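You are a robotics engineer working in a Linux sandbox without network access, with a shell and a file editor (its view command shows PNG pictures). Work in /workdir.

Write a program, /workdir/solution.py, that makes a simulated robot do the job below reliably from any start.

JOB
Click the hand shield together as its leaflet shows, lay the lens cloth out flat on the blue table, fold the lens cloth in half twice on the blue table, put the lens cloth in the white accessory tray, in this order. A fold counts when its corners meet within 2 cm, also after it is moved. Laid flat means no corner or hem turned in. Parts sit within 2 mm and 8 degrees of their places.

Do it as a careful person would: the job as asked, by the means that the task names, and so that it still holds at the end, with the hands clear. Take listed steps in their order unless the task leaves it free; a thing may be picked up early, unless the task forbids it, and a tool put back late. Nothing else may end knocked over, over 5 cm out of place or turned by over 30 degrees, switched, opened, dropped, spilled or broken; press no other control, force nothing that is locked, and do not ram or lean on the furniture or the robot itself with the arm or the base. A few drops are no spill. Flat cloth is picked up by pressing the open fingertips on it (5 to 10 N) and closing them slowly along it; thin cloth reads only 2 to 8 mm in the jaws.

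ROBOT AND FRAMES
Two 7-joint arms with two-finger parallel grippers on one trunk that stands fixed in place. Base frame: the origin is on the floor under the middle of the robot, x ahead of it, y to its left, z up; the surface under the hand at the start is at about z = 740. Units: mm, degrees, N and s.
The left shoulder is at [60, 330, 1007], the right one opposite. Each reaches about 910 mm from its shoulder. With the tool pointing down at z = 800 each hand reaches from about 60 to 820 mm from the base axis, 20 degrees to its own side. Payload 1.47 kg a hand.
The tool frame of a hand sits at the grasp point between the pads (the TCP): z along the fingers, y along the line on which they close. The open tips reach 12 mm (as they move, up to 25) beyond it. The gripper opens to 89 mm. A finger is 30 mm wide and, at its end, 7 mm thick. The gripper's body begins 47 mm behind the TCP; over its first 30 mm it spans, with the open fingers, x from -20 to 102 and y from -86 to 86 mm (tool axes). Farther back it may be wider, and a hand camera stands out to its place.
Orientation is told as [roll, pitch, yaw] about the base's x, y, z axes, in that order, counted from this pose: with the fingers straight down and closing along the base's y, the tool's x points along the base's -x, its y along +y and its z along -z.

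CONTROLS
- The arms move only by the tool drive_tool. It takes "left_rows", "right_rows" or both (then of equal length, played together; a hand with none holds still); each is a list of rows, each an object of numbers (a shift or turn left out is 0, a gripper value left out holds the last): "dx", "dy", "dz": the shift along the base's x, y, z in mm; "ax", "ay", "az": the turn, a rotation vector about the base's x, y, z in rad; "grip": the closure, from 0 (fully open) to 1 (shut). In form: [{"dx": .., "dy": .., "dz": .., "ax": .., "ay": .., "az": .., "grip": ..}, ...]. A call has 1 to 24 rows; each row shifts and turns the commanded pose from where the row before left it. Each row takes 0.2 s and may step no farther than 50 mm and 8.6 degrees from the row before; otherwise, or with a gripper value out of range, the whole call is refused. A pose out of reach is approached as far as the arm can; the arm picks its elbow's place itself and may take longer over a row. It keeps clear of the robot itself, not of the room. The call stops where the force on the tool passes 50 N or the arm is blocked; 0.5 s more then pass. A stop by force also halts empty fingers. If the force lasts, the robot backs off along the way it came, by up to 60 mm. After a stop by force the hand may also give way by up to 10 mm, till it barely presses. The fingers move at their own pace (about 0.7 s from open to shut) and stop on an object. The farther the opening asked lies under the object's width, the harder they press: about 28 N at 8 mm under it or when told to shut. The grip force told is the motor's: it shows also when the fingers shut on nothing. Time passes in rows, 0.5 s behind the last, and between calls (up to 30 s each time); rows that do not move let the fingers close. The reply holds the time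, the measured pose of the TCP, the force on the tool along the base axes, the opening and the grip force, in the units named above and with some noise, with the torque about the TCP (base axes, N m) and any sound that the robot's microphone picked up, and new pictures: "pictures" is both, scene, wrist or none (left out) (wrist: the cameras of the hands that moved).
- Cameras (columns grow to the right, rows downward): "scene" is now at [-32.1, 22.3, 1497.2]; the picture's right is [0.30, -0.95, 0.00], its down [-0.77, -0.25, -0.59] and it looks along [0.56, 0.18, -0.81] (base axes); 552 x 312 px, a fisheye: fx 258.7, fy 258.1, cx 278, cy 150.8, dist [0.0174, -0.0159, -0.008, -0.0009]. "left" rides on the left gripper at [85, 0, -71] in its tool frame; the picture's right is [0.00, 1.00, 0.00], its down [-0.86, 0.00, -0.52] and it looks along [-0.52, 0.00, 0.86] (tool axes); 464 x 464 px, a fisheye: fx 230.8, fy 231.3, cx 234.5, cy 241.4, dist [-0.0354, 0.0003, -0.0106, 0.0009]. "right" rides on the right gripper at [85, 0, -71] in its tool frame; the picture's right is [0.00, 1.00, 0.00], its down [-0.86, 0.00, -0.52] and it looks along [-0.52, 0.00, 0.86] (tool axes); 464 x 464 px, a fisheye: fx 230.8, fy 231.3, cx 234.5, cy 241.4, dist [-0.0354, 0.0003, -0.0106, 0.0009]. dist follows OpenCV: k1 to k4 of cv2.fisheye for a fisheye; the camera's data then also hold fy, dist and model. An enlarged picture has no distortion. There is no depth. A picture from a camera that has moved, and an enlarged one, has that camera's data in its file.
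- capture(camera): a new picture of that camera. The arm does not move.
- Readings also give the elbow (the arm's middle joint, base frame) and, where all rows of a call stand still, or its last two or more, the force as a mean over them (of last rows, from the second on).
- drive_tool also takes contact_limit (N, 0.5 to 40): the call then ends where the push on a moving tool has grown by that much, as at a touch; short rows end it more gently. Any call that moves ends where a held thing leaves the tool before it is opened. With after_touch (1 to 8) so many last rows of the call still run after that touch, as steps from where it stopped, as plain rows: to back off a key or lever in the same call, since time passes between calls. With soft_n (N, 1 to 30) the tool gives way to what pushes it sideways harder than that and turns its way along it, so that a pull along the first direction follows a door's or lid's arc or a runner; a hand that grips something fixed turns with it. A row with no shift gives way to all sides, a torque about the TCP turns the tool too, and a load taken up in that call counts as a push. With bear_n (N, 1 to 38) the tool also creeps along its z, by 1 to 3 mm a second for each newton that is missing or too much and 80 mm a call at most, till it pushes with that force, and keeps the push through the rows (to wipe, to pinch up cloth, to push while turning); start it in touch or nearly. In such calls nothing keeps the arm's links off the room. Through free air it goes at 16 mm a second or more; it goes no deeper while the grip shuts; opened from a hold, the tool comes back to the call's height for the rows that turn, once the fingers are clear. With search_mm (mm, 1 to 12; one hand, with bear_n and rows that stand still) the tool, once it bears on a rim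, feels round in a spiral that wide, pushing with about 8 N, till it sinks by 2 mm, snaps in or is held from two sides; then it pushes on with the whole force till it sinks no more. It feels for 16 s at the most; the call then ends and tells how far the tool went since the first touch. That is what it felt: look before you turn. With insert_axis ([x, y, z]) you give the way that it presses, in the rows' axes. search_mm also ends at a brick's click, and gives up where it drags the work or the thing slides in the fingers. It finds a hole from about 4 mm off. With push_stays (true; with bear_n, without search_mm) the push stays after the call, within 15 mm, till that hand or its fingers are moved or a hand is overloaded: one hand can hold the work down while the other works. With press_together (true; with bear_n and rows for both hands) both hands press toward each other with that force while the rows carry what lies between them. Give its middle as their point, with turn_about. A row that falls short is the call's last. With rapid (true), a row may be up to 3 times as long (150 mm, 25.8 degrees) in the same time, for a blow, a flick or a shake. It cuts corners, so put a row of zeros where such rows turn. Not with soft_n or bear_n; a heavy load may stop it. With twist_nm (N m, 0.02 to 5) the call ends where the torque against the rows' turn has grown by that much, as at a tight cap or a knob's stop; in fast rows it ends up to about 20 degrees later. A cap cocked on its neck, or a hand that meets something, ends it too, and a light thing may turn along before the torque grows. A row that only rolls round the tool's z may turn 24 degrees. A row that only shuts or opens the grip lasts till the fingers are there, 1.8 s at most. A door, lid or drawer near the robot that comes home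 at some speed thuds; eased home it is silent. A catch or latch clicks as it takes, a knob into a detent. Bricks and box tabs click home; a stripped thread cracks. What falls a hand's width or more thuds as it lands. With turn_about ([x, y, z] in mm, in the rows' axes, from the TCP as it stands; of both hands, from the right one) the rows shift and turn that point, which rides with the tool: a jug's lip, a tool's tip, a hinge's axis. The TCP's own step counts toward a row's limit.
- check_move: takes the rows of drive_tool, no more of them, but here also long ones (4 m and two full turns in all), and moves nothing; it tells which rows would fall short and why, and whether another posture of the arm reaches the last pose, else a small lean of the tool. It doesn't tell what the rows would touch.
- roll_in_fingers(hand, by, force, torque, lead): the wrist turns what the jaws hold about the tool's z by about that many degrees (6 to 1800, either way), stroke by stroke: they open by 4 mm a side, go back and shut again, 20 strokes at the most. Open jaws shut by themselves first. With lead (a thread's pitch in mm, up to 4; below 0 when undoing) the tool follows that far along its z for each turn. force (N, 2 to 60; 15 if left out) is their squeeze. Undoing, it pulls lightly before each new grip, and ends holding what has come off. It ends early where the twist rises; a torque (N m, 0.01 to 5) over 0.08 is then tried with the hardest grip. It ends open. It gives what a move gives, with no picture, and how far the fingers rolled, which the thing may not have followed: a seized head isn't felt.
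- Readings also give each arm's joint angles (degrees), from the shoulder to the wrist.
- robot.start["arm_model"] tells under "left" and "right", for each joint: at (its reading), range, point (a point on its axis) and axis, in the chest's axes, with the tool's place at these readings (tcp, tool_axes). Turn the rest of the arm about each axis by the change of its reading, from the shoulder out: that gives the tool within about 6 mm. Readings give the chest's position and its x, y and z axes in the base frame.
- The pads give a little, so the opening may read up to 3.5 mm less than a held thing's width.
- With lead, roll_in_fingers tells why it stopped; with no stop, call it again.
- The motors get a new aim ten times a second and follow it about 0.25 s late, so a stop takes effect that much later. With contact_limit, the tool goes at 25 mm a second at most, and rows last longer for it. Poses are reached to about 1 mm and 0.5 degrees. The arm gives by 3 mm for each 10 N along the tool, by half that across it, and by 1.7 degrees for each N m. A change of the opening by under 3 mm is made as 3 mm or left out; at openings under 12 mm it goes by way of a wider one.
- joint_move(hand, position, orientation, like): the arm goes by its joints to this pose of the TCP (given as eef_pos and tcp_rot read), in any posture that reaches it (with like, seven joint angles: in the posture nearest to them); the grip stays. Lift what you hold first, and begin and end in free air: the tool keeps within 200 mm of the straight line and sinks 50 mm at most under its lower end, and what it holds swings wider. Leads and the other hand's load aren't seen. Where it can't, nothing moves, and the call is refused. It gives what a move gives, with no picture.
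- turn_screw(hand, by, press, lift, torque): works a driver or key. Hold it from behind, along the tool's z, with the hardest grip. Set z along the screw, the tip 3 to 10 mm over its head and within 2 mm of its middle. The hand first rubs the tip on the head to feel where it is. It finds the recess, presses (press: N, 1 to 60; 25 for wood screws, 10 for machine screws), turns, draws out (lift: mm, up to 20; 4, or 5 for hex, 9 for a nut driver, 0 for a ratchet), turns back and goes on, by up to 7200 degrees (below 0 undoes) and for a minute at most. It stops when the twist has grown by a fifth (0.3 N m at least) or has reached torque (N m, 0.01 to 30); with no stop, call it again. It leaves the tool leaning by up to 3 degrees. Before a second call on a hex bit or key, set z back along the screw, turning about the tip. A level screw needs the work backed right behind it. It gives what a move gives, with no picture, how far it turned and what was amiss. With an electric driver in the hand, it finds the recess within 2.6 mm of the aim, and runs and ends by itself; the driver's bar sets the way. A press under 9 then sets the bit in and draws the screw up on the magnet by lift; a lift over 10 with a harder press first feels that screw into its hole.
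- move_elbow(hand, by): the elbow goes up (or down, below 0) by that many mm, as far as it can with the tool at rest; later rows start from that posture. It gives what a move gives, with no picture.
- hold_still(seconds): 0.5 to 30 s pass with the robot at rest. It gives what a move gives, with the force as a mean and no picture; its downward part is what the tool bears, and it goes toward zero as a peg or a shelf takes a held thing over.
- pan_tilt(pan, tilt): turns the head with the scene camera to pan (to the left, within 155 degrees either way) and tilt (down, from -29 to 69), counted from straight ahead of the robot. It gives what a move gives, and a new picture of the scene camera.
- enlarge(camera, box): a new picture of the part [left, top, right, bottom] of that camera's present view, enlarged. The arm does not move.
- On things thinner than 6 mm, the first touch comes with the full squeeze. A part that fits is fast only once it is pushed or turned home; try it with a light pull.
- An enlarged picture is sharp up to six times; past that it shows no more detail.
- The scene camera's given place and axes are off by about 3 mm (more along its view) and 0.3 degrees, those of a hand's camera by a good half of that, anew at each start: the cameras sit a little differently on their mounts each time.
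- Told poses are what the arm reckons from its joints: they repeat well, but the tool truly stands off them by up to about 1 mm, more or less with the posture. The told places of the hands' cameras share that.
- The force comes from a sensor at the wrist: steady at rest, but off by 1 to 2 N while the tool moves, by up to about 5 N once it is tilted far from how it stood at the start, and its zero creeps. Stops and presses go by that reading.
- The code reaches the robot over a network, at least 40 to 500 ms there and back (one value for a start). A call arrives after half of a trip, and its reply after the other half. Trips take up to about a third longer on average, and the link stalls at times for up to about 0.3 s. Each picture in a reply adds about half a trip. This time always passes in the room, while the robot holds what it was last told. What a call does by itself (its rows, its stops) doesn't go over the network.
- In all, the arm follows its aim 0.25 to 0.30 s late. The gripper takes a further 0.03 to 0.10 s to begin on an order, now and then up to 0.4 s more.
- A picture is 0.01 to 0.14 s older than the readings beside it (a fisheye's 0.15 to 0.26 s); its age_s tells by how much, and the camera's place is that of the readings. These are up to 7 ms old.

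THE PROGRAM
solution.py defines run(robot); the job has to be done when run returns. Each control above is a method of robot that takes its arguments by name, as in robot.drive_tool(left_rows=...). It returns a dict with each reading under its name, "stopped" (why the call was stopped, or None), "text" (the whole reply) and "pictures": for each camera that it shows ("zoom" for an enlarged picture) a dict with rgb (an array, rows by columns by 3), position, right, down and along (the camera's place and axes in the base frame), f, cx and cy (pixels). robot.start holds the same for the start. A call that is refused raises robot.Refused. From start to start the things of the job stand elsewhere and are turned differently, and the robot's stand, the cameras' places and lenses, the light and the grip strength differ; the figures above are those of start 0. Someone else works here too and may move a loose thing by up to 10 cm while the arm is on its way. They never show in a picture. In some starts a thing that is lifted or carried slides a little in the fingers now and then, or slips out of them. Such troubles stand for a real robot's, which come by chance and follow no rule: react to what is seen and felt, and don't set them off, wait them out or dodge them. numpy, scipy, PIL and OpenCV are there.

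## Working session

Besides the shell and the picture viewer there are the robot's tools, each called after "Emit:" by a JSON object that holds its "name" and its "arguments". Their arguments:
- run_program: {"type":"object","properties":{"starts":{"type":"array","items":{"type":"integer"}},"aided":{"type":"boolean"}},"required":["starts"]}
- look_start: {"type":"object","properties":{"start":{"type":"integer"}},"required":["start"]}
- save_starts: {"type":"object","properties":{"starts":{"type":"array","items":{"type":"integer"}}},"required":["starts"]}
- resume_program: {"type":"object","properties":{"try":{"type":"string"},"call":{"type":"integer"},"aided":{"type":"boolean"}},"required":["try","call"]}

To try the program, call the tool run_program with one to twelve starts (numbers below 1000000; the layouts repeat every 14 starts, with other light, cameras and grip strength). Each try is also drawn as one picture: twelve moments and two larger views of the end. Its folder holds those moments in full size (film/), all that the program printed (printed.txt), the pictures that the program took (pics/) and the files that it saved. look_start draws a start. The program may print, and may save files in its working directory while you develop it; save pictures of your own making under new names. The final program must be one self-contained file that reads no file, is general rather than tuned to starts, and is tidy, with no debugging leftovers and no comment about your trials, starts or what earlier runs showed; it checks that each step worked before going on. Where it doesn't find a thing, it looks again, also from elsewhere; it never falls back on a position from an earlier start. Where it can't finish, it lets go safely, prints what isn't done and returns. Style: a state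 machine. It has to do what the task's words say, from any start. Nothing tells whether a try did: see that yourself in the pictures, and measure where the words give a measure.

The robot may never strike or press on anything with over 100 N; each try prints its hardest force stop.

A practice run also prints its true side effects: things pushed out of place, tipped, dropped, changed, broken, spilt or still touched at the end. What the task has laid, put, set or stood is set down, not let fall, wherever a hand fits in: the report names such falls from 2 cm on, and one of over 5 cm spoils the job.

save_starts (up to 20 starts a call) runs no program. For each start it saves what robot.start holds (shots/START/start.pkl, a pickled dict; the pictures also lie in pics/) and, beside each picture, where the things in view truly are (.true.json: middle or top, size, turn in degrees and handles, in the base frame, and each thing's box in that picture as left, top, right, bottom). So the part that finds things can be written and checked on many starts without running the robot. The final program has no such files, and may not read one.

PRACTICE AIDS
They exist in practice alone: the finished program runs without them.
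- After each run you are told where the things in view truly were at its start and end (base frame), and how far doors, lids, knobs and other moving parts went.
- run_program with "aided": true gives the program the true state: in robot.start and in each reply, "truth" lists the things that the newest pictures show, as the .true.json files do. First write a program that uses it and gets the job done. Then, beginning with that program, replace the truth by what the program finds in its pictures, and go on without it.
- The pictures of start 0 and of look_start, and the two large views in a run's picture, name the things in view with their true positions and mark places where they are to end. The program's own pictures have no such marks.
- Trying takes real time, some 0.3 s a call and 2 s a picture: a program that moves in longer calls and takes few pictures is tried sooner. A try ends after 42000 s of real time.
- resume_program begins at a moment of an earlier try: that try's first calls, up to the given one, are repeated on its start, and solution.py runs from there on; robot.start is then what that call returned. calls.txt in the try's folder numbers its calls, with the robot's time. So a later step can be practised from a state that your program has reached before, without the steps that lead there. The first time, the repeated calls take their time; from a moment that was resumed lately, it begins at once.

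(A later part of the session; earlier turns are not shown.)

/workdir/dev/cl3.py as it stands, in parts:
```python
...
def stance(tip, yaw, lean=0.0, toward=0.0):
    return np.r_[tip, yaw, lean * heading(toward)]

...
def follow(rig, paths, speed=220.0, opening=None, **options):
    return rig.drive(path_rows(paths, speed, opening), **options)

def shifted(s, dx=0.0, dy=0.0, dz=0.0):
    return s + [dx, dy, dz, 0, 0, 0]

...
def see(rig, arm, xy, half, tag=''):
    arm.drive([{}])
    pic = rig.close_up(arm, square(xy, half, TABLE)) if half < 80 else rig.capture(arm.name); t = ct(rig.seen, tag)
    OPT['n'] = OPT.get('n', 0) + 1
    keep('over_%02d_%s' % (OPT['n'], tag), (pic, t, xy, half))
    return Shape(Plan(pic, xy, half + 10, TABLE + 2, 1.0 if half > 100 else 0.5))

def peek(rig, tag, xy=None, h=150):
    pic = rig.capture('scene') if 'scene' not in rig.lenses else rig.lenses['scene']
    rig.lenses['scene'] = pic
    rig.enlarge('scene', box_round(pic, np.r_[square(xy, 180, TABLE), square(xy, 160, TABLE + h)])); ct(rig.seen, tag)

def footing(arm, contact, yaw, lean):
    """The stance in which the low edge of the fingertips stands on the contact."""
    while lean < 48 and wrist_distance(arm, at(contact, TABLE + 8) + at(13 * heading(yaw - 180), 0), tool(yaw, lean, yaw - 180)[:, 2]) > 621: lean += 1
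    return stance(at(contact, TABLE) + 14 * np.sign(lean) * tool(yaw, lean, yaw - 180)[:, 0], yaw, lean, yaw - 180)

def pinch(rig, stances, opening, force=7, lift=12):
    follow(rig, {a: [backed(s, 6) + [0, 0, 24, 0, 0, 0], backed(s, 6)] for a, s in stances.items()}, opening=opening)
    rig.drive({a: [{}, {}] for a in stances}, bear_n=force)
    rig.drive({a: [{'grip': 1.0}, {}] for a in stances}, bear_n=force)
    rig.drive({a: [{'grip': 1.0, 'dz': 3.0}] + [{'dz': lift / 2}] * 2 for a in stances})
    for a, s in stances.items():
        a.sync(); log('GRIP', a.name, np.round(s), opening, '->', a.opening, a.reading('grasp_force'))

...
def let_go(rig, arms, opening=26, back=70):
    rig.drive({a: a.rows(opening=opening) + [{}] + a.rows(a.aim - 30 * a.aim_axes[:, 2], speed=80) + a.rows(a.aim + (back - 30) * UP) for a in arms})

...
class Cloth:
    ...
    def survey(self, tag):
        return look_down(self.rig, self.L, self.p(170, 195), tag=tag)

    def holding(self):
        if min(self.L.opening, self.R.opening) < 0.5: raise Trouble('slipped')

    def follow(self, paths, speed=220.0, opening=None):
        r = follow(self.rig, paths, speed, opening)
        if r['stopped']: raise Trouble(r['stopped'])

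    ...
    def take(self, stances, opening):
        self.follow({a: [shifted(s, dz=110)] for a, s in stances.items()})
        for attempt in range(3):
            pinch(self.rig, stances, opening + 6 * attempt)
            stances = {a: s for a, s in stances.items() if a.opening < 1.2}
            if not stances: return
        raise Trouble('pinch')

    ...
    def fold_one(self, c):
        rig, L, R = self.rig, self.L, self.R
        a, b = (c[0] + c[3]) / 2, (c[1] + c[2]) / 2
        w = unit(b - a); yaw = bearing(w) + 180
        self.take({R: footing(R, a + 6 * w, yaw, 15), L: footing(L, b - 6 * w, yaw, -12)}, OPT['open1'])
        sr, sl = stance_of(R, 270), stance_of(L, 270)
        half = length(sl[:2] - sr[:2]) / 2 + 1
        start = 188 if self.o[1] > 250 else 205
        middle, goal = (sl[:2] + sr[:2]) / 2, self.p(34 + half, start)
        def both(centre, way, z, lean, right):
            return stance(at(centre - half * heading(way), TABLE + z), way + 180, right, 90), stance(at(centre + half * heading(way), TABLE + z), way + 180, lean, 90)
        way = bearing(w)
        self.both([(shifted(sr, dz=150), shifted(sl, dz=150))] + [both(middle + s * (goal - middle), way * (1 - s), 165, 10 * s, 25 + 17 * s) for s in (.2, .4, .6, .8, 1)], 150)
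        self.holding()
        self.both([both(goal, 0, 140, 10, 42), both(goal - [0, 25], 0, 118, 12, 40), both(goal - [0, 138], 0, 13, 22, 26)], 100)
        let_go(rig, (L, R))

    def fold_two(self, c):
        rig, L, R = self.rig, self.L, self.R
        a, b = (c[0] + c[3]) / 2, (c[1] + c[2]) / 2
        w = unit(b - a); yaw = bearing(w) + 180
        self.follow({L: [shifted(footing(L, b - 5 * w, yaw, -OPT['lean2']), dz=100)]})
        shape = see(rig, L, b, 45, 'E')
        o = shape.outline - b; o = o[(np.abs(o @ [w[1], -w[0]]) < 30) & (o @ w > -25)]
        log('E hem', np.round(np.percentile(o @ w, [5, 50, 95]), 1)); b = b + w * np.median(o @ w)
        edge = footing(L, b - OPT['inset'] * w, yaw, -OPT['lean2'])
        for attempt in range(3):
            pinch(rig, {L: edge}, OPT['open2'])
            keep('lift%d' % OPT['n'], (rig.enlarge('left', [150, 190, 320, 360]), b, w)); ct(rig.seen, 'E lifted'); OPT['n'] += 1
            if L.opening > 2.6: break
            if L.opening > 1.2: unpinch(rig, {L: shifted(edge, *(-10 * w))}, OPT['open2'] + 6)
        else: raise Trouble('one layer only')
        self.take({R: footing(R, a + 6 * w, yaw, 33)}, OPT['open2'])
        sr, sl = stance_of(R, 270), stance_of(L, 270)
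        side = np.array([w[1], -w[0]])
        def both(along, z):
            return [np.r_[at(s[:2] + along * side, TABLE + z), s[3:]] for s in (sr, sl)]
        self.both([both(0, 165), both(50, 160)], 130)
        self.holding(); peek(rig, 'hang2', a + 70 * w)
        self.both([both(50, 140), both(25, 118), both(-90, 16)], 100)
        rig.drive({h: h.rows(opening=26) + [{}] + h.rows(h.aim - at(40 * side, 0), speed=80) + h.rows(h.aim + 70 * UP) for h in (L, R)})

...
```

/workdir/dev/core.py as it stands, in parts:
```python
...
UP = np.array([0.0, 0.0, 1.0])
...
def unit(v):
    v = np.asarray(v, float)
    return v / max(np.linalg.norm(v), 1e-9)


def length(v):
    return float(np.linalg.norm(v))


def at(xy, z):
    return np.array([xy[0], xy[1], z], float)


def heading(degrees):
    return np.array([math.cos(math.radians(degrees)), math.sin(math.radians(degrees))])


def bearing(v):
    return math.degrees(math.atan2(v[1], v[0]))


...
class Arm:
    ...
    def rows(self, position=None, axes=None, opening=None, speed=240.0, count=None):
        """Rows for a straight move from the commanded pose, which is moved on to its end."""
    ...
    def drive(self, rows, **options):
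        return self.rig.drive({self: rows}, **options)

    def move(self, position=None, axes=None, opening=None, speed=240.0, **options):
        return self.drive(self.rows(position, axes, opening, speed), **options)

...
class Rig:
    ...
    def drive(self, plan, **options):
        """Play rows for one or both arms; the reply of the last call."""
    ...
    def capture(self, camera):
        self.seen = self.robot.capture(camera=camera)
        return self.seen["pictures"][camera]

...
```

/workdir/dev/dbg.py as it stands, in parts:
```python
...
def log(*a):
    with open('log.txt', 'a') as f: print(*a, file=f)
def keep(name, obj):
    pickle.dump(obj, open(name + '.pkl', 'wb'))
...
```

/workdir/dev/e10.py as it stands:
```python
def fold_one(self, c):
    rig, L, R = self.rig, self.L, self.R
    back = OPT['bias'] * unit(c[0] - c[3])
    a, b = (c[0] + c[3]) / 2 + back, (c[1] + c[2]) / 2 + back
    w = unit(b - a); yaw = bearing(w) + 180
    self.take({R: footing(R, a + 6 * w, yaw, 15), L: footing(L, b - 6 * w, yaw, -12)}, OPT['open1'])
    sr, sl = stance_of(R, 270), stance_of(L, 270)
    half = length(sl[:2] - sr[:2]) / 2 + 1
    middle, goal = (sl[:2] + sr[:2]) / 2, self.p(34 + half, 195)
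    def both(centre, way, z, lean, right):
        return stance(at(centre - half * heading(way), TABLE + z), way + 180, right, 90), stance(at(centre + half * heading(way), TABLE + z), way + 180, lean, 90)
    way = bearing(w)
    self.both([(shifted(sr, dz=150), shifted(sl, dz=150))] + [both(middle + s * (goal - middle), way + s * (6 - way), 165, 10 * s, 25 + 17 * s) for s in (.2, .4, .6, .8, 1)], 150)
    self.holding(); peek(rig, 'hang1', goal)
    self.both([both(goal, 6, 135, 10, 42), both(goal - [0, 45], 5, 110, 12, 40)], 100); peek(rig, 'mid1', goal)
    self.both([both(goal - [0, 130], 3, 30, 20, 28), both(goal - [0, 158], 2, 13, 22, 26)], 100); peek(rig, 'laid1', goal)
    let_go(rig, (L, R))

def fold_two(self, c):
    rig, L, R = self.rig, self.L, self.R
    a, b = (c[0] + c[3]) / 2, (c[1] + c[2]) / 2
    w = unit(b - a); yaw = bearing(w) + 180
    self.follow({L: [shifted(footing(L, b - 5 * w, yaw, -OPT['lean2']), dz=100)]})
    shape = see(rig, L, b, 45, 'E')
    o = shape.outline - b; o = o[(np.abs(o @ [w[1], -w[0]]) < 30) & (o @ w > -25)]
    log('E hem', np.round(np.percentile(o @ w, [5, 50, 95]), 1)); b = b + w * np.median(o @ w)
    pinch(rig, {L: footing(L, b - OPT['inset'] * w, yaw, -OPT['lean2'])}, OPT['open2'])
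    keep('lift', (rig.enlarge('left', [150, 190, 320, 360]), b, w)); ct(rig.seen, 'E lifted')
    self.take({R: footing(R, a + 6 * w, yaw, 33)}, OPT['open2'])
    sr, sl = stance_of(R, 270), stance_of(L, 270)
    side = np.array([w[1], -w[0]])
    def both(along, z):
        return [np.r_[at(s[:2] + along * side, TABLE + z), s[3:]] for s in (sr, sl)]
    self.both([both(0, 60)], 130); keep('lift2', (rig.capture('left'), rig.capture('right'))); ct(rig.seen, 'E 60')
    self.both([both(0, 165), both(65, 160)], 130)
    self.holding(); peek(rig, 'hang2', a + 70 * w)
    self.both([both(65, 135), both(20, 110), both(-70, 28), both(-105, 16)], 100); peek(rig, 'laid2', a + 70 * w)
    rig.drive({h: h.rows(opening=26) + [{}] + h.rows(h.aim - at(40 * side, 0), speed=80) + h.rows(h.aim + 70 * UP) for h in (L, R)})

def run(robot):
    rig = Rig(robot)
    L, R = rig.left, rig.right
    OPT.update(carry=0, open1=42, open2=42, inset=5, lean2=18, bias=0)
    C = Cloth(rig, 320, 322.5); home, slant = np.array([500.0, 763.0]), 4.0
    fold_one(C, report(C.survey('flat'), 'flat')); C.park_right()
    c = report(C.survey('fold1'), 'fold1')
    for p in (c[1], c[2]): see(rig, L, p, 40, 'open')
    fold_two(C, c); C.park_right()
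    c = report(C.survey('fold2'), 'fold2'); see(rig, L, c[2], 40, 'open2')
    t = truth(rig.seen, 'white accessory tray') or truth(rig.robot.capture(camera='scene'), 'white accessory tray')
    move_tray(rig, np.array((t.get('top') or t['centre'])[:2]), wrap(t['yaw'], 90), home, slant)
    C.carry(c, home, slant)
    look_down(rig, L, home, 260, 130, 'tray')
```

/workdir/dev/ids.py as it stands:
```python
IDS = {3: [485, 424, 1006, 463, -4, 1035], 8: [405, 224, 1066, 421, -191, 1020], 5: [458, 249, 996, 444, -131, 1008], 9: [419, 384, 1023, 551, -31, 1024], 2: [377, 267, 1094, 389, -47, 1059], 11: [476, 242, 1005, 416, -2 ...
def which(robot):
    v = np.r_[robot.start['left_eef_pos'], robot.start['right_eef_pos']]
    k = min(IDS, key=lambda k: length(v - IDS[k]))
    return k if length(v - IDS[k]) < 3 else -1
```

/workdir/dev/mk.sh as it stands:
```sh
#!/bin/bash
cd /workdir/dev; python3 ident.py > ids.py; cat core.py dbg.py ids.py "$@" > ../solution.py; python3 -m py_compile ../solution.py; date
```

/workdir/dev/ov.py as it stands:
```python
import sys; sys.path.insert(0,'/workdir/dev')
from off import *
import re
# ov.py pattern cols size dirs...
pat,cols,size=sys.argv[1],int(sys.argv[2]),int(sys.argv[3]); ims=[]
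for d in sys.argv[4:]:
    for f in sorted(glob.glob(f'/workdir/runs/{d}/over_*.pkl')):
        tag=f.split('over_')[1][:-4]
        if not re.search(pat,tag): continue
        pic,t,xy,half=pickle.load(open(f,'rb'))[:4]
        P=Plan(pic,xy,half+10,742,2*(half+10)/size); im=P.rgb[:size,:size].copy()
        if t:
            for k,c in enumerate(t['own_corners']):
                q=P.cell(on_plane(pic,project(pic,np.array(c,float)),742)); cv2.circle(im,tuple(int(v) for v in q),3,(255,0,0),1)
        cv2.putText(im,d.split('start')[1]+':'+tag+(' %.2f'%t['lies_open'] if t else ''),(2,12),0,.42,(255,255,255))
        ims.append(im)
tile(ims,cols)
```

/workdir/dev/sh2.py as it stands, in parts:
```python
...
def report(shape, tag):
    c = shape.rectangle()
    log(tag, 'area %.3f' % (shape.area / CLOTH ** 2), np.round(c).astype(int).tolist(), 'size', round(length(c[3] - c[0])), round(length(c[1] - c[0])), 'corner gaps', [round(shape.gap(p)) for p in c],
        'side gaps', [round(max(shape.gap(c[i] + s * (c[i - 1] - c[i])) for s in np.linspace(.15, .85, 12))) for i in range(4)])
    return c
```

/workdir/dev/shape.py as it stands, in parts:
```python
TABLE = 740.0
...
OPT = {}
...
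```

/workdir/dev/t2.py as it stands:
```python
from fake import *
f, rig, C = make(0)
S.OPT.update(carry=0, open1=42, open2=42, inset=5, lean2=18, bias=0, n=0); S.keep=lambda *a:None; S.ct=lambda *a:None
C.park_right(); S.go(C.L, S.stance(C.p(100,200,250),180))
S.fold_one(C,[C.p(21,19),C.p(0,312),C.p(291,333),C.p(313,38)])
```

View /workdir/pics/m1.png

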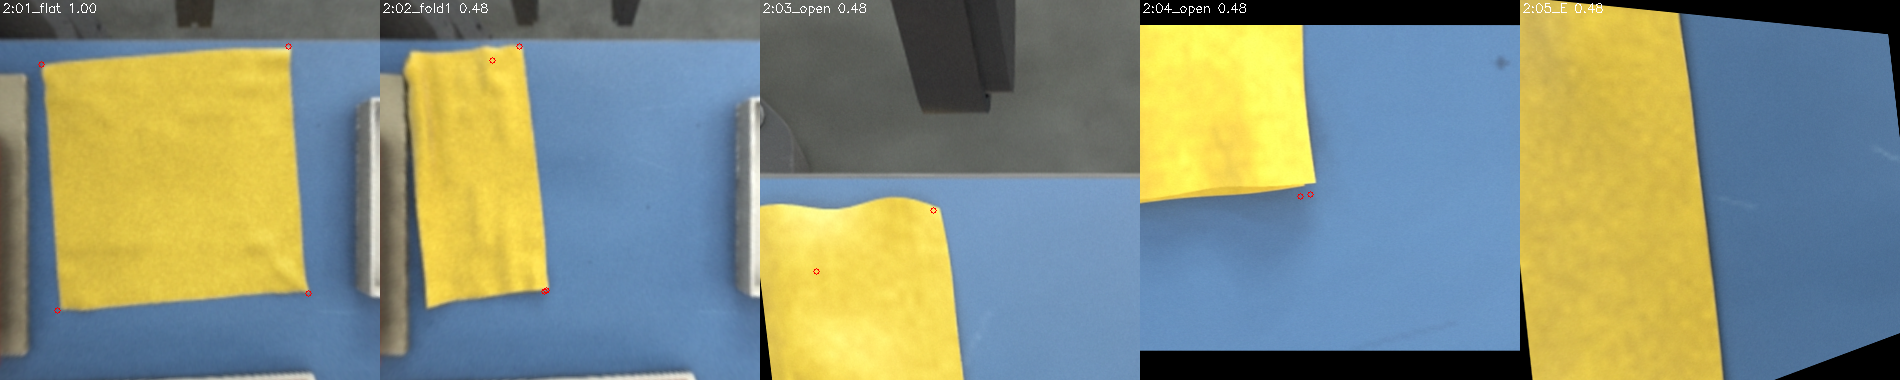

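View /workdir/pics/m.png

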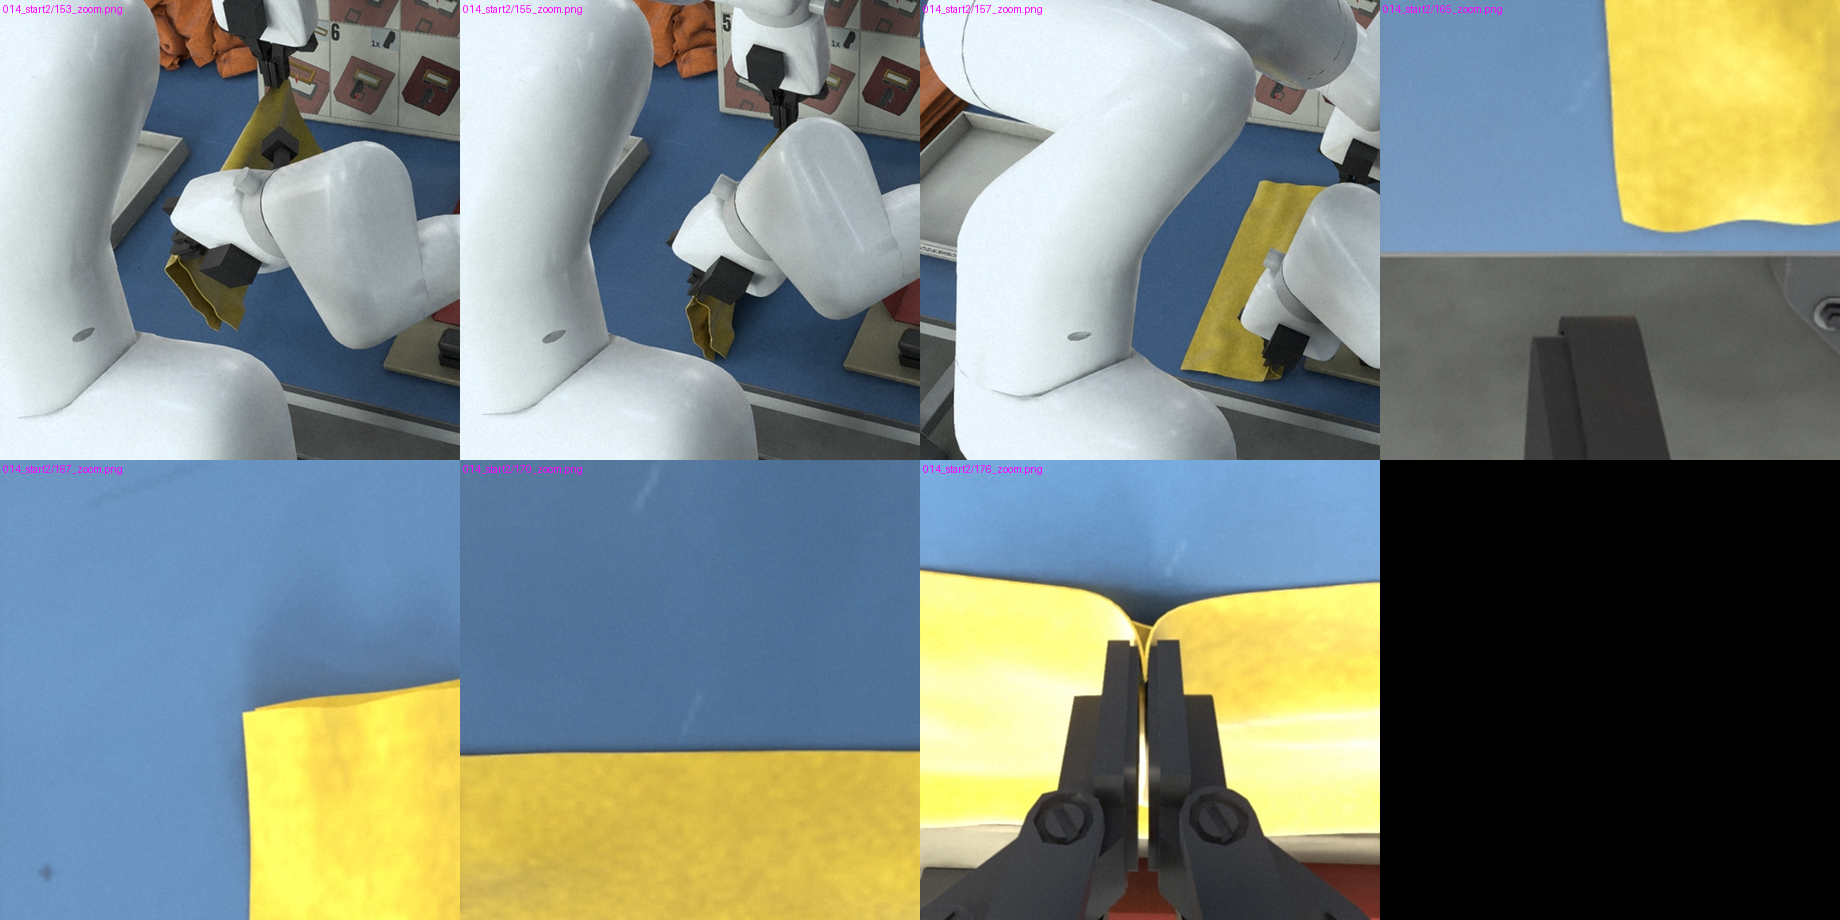

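```bash
cd /workdir; python3 - <<'E'
s=open('dev/e10.py').read()
s=s.replace("self.take({R: footing(R, a + 6 * w, yaw, 15), L: footing(L, b - 6 * w, yaw, -12)}, OPT['open1'])",
"""st = {R: footing(R, a + 14 * w, yaw, 15), L: footing(L, b - 8 * w, yaw, -12)}
    self.follow({h: [shifted(s, dz=110)] for h, s in st.items()}); pinch(rig, st, OPT['open1'], 10)""")
s=s.replace("both(goal - [0, 130], 3, 30, 20, 28), both(goal - [0, 158], 2, 13, 22, 26)","both(goal - [0, 125], 1, 28, 20, 28), both(goal - [0, 146], 0, 13, 22, 26)")
s=s.replace("footing(R, a + 6 * w, yaw, 33)","footing(R, a + 18 * w, yaw, 33)")
s=s.replace("def run(robot):","""def rub(C, xy, by, force=2):
    L = C.L
    C.follow({L: [stance(at(xy, TABLE + 50), 270), stance(at(xy, TABLE + 6), 270)]}, opening=0)
    L.drive([{}, {}, {}], bear_n=force)
    L.drive(L.rows(L.aim + at(by, 0), speed=40) + [{}], bear_n=force)
    L.move(L.aim + 40 * UP)

def hem_look(C, c, tag):
    b = (c[1] + c[2]) / 2
    C.follow({C.L: [shifted(footing(C.L, b, 270, -18), dz=100)]})
    see(C.rig, C.L, b, 45, tag); keep(tag + 'wide', C.rig.capture('left'))

def run(robot):""")
s=s.replace("""    for p in (c[1], c[2]): see(rig, L, p, 40, 'open')
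""","""    hem_look(C, c, 'h0'); w = unit(c[1] - c[0])
    for f in (.15, .85):
        rub(C, c[0] + f * (c[3] - c[0]) + 50 * w, -12 * w); hem_look(C, c, 'h%d' % (f * 100))
    c = report(C.survey('rubbed'), 'rubbed')
    for p in (c[1], c[2]): see(rig, L, p, 40, 'open')
""")
open('dev/e11.py','w').write(s)
E
dev/mk.sh shape.py sh2.py cl3.py e11.py
```

```text
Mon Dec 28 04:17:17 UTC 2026
```

Emit:
{"name": "resume_program", "arguments": {"try": "013_start2", "call": 110, "aided": true}}

```text
start 2: the program ran to its end; ended at 332 s after 93 calls; force stops 0; side effects: none; picture: runs/015_start2/film.png
truly, at the start (base frame, mm): clear cover glass middle [640.0, 12.0, 759.0], turned -90.0 degrees; dark green filter glass middle [560.0, 12.0, 759.0], turned -90.0 degrees; clear cover glass middle [480.0, 12.0, 759.0], turned -90.0 degrees; yellow glass retainer middle [383.0, -55.0, 756.0], turned 46.0 degrees; black shield grip middle [384.0, 205.0, 771.0], turned 0.0 degrees; lens cloth middle [461.0, 463.0, 760.0], its own corners [[434.0, 566.0, 741.0], [471.0, 438.0, 741.0], [422.0, 347.0, 741.0], [493.0, 382.0, 770.0]], 21% lying open; blue table top [670.0, 490.0, 740.0], turned -90.0 degrees; white accessory tray top [500.0, 763.0, 744.0], turned -86.0 degrees; short kitting board middle [520.0, 130.0, 749.0], turned -90.0 degrees; hand shield middle [554.0, 208.0, 766.0], turned -90.0 degrees
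truly, at the end (base frame, mm): clear cover glass middle [640.0, 12.0, 759.0], turned -90.0 degrees; dark green filter glass middle [560.0, 12.0, 759.0], turned -90.0 degrees; clear cover glass middle [480.0, 12.0, 759.0], turned -90.0 degrees; yellow glass retainer middle [383.0, -55.0, 756.0], turned 46.0 degrees; black shield grip middle [384.0, 205.0, 771.0], turned 0.0 degrees; lens cloth middle [491.0, 763.0, 756.0], its own corners [[471.0, 866.0, 747.0], [427.0, 825.0, 745.0], [395.0, 809.0, 745.0], [474.0, 828.0, 745.0]], 26% lying open; blue table top [670.0, 490.0, 740.0], turned -90.0 degrees; white accessory tray top [502.0, 766.0, 744.0], turned -87.0 degrees; white accessory tray middle [502.0, 766.0, 755.0], turned -87.0 degrees; short kitting board middle [520.0, 130.0, 749.0], turned -90.0 degrees; hand shield middle [553.0, 208.0, 766.0], turned -90.0 degrees; folded orange t-shirt middle [560.0, 1116.0, 769.0], turned -89.0 degrees; folded orange t-shirt middle [566.0, 1108.0, 749.0], turned -91.0 degrees
```

```bash
cd /workdir; grep -vE "^t[0-9]" runs/015_start2/log.txt | cut -c1-170; python3 dev/ov.py '.' 5 380 015_start2
```

```text
   cloth flat [[611, 656, 746], [320, 635, 741], [341, 341, 741], [633, 360, 741]] 747.0 1.0
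flat area 1.006 [[339, 341], [316, 633], [609, 656], [632, 364]] size 294 292 corner gaps [4, 5, 0, 2] side gaps [1, 1, 1, 1]
GRIP right [484. 377. 750. 274.  -3.  45.] 42 -> 2.0 7.1
GRIP left [465. 623. 743. 274.   1. -12.] 42 -> 2.0 27.3
   cloth hang1 [[622, 495, 784], [613, 510, 780], [327, 481, 787], [332, 475, 775]] 916.0 0.16
   cloth mid1 [[618, 513, 741], [608, 522, 741], [320, 481, 741], [329, 465, 741]] 864.0 0.23
   cloth laid1 [[624, 484, 741], [616, 500, 741], [322, 489, 741], [332, 459, 741]] 771.0 0.47
   cloth fold1 [[624, 484, 741], [616, 500, 741], [323, 490, 741], [333, 459, 741]] 759.0 0.49
fold1 area 0.513 [[319, 354], [318, 504], [615, 506], [617, 356]] size 297 150 corner gaps [3, 13, 6, 4] side gaps [6, 2, 7, 2]
   cloth h0 [[624, 484, 741], [616, 500, 741], [323, 490, 741], [333, 459, 741]] 759.0 0.49
   cloth h15 [[624, 484, 741], [614, 500, 741], [323, 488, 741], [333, 459, 741]] 757.0 0.5
   cloth h85 [[623, 483, 741], [615, 494, 741], [324, 488, 741], [333, 459, 741]] 757.0 0.5
   cloth rubbed [[623, 483, 741], [615, 494, 741], [324, 488, 741], [333, 459, 741]] 757.0 0.5
rubbed area 0.515 [[321, 348], [320, 498], [615, 502], [617, 352]] size 296 150 corner gaps [7, 9, 7, 8] side gaps [4, 1, 3, 3]
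   cloth open [[623, 483, 741], [615, 494, 741], [324, 488, 741], [333, 459, 741]] 757.0 0.5
   cloth open [[623, 483, 741], [615, 494, 741], [324, 488, 741], [333, 459, 741]] 757.0 0.5
   cloth E [[623, 483, 741], [615, 494, 741], [324, 488, 741], [333, 459, 741]] 757.0 0.5
E hem [-3.7 -2.4 -1.8]
GRIP left [468. 479. 744. 271.   0. -18.] 42 -> 2.5 4.9
   cloth E lifted [[623, 483, 741], [595, 507, 741], [341, 504, 741], [352, 459, 741]] 769.0 0.48
GRIP right [469. 379. 749. 271.  -0.  38.] 42 -> 2.5 4.4
   cloth E 60 [[614, 461, 741], [575, 497, 741], [351, 489, 741], [370, 444, 741]] 812.0 0.42
   cloth hang2 [[539, 389, 741], [528, 485, 765], [523, 490, 765], [493, 373, 741]] 912.0 0.13
   cloth laid2 [[522, 405, 750], [479, 473, 741], [456, 491, 741], [476, 374, 741]] 778.0 0.24
   cloth fold2 [[521, 409, 747], [480, 468, 741], [455, 489, 741], [476, 374, 741]] 774.0 0.26
fold2 area 0.282 [[336, 337], [347, 499], [494, 489], [484, 327]] size 148 163 corner gaps [19, 3, 19, 7] side gaps [10, 4, 7, 10]
   cloth open2 [[521, 409, 747], [480, 468, 741], [455, 489, 741], [476, 374, 741]] 774.0 0.26
GRIP left [350. 351. 743. 224.  -9.  -8.] 40 -> 1.7 27.8
   cloth carried [[398, 860, 826], [356, 906, 849], [354, 826, 787], [427, 846, 778]] 1000.0 0.14
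   cloth tray [[471, 866, 747], [427, 825, 745], [395, 809, 745], [474, 828, 745]] 787.0 0.26
```

View /workdir/pics/m.png

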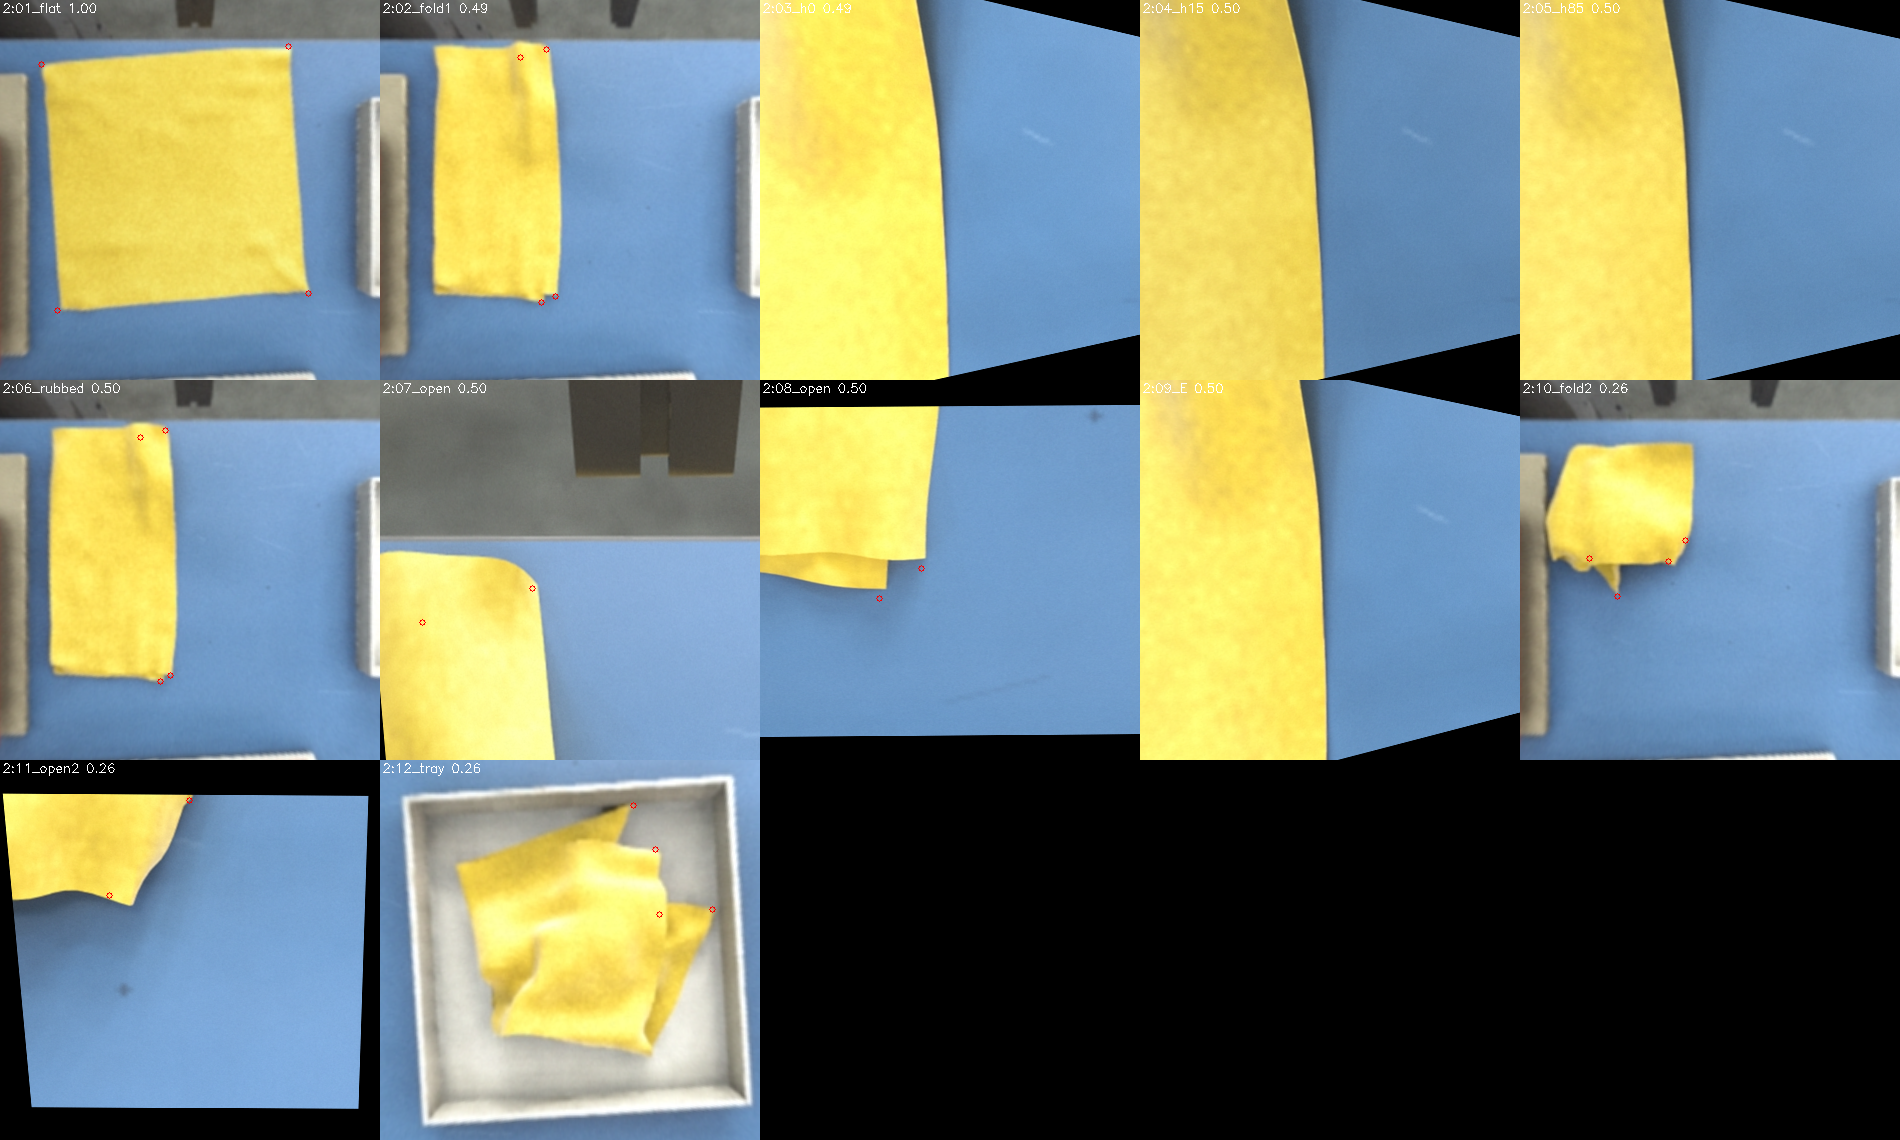

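```bash
cd /workdir
python3 - <<'E'
s=open('/workdir/dev/e11.py').read()
a=s.index("    half = length(sl[:2] - sr[:2]) / 2 + 1"); b=s.index("def fold_two")
s=s[:a]+'''    d = length(sl[:2] - sr[:2]) + 2
    def both(u, v, way, z, lean, right, up=0):
        return stance(self.p(u, v, z + up), way + 180, right, 90), stance(at(self.p(u, v) + d * heading(way), TABLE + z), way + 180, lean, 90)
    way = bearing(w); first = sr[:2] - self.o
    self.both([(shifted(sr, dz=150), shifted(sl, dz=150))] + [both(*(first + s * ([12, 195] - first)), way + s * (14 - way), 165, 10 * s, 25 + 17 * s) for s in (.2, .4, .6, .8, 1)], 150)
    self.holding(); peek(rig, 'hang1', self.p(150, 200)); rig.robot.hold_still(seconds=1.3); peek(rig, 'hang1b', self.p(150, 200))
    self.both([both(12, 195, 14, 132, 10, 42), both(20, 135, 11, 112, 10, 36)], 100); peek(rig, 'mid1', self.p(150, 200))
    self.both([both(30, 45, 6, 35, 10, 22), both(32, 10, 4, 15, 10, 16, 6)], 100); peek(rig, 'laid1', self.p(150, 200))
    let_go(rig, (L, R))

'''+s[b:]
s=s.replace("""    self.take({R: footing(R, a + 18 * w, yaw, 33)}, OPT['open2'])
""","""    pull = max(0, self.o[1] + 30 - a[1]); L.move(L.aim + at(pull * w, 0), speed=60); a = a + pull * w
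    self.follow({R: [shifted(footing(R, a + 14 * w, yaw, 33), dz=100)]})
    shape = see(rig, R, a, 45, 'O')
    o = shape.outline - a; o = o[(np.abs(o @ [w[1], -w[0]]) < 30) & (o @ w < 25)]
    log('O hem', pull, np.round(np.percentile(o @ w, [5, 50, 95]), 1)); a = a + w * np.median(o @ w)
    pinch(rig, {R: footing(R, a + 14 * w, yaw, 33)}, OPT['open2'], 10)
""")
s=s.replace("yaw, -OPT['lean2'])}, OPT['open2'])","yaw, -OPT['lean2'])}, OPT['open2'], 10)")
a=s.index("    hem_look(C, c, 'h0')"); b=s.index("    for p in (c[1], c[2]): see")
s=s[:a]+s[b:]
s=s.replace("    fold_one(C, report(","    robot.hold_still(seconds=30); robot.hold_still(seconds=30)\n    fold_one(C, report(").replace("inset=5","inset=8")
open('/workdir/dev/e12.py','w').write(s)
E
dev/mk.sh shape.py sh2.py cl3.py e12.py; cd dev; sed -i 's/^f, rig, C = make(0)/f, rig, C = make(0); f.hold_still=lambda **k:None/' t2.py; python3 t2.py
```

```text
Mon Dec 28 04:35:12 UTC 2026
  t5 l [100 200 250] lean 0 margin 23 J[ -8  -1  70 -26] gap (311, 5, 5, '[ 141 -367  265]')
  t8 l [147 301 113] lean 11 margin 58 J[-4 12 61 46] r [165  52 120] lean 44 margin 37 J[  6  43  35 -72] gap (216, 4, 5, '[167  35 138]')
  t10 l [147 302   9] lean 11 margin 68 J[-2 14 47 43] r [166  48  14] lean 44 margin 35 J[  8  49  29 -81] gap (219, 4, 5, '[167  33  97]')
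  t13 l [147 302  18] lean 11 margin 68 J[ 0 13 48 44] r [166  48  24] lean 44 margin 34 J[  3  53  31 -83] gap (220, 3, 5, '[167  30  30]')
  t18 l [261 257 165] lean 9 margin 68 J[  4 -12  58  -1] r [ 12 195 165] lean 59 margin 29 J[ 4 51  9 10] gap (57, 0, 3, '[ 10 174 178]')
  t20 l [272 184 112] lean 9 margin 74 J[  3 -13  51   4] r [ 20 135 112] lean 36 margin 27 J[-12  39  35  33] gap (58, 0, 3, '[ 10 173 155]')
  t23 l [288  28  15] lean 9 margin 71 J[  2 -17  42  17] r [32 10 21] lean 15 margin 35 J[-9 22 40 47] gap (57, 2, 4, '[32  3 45]')
  t25 l [288  23  85] lean 9 margin 71 J[  2 -14  51  15] r [32  2 90] lean 15 margin 52 J[-7 16 46 50] gap (40, 2, 4, '[ 32  -5 114]')
```

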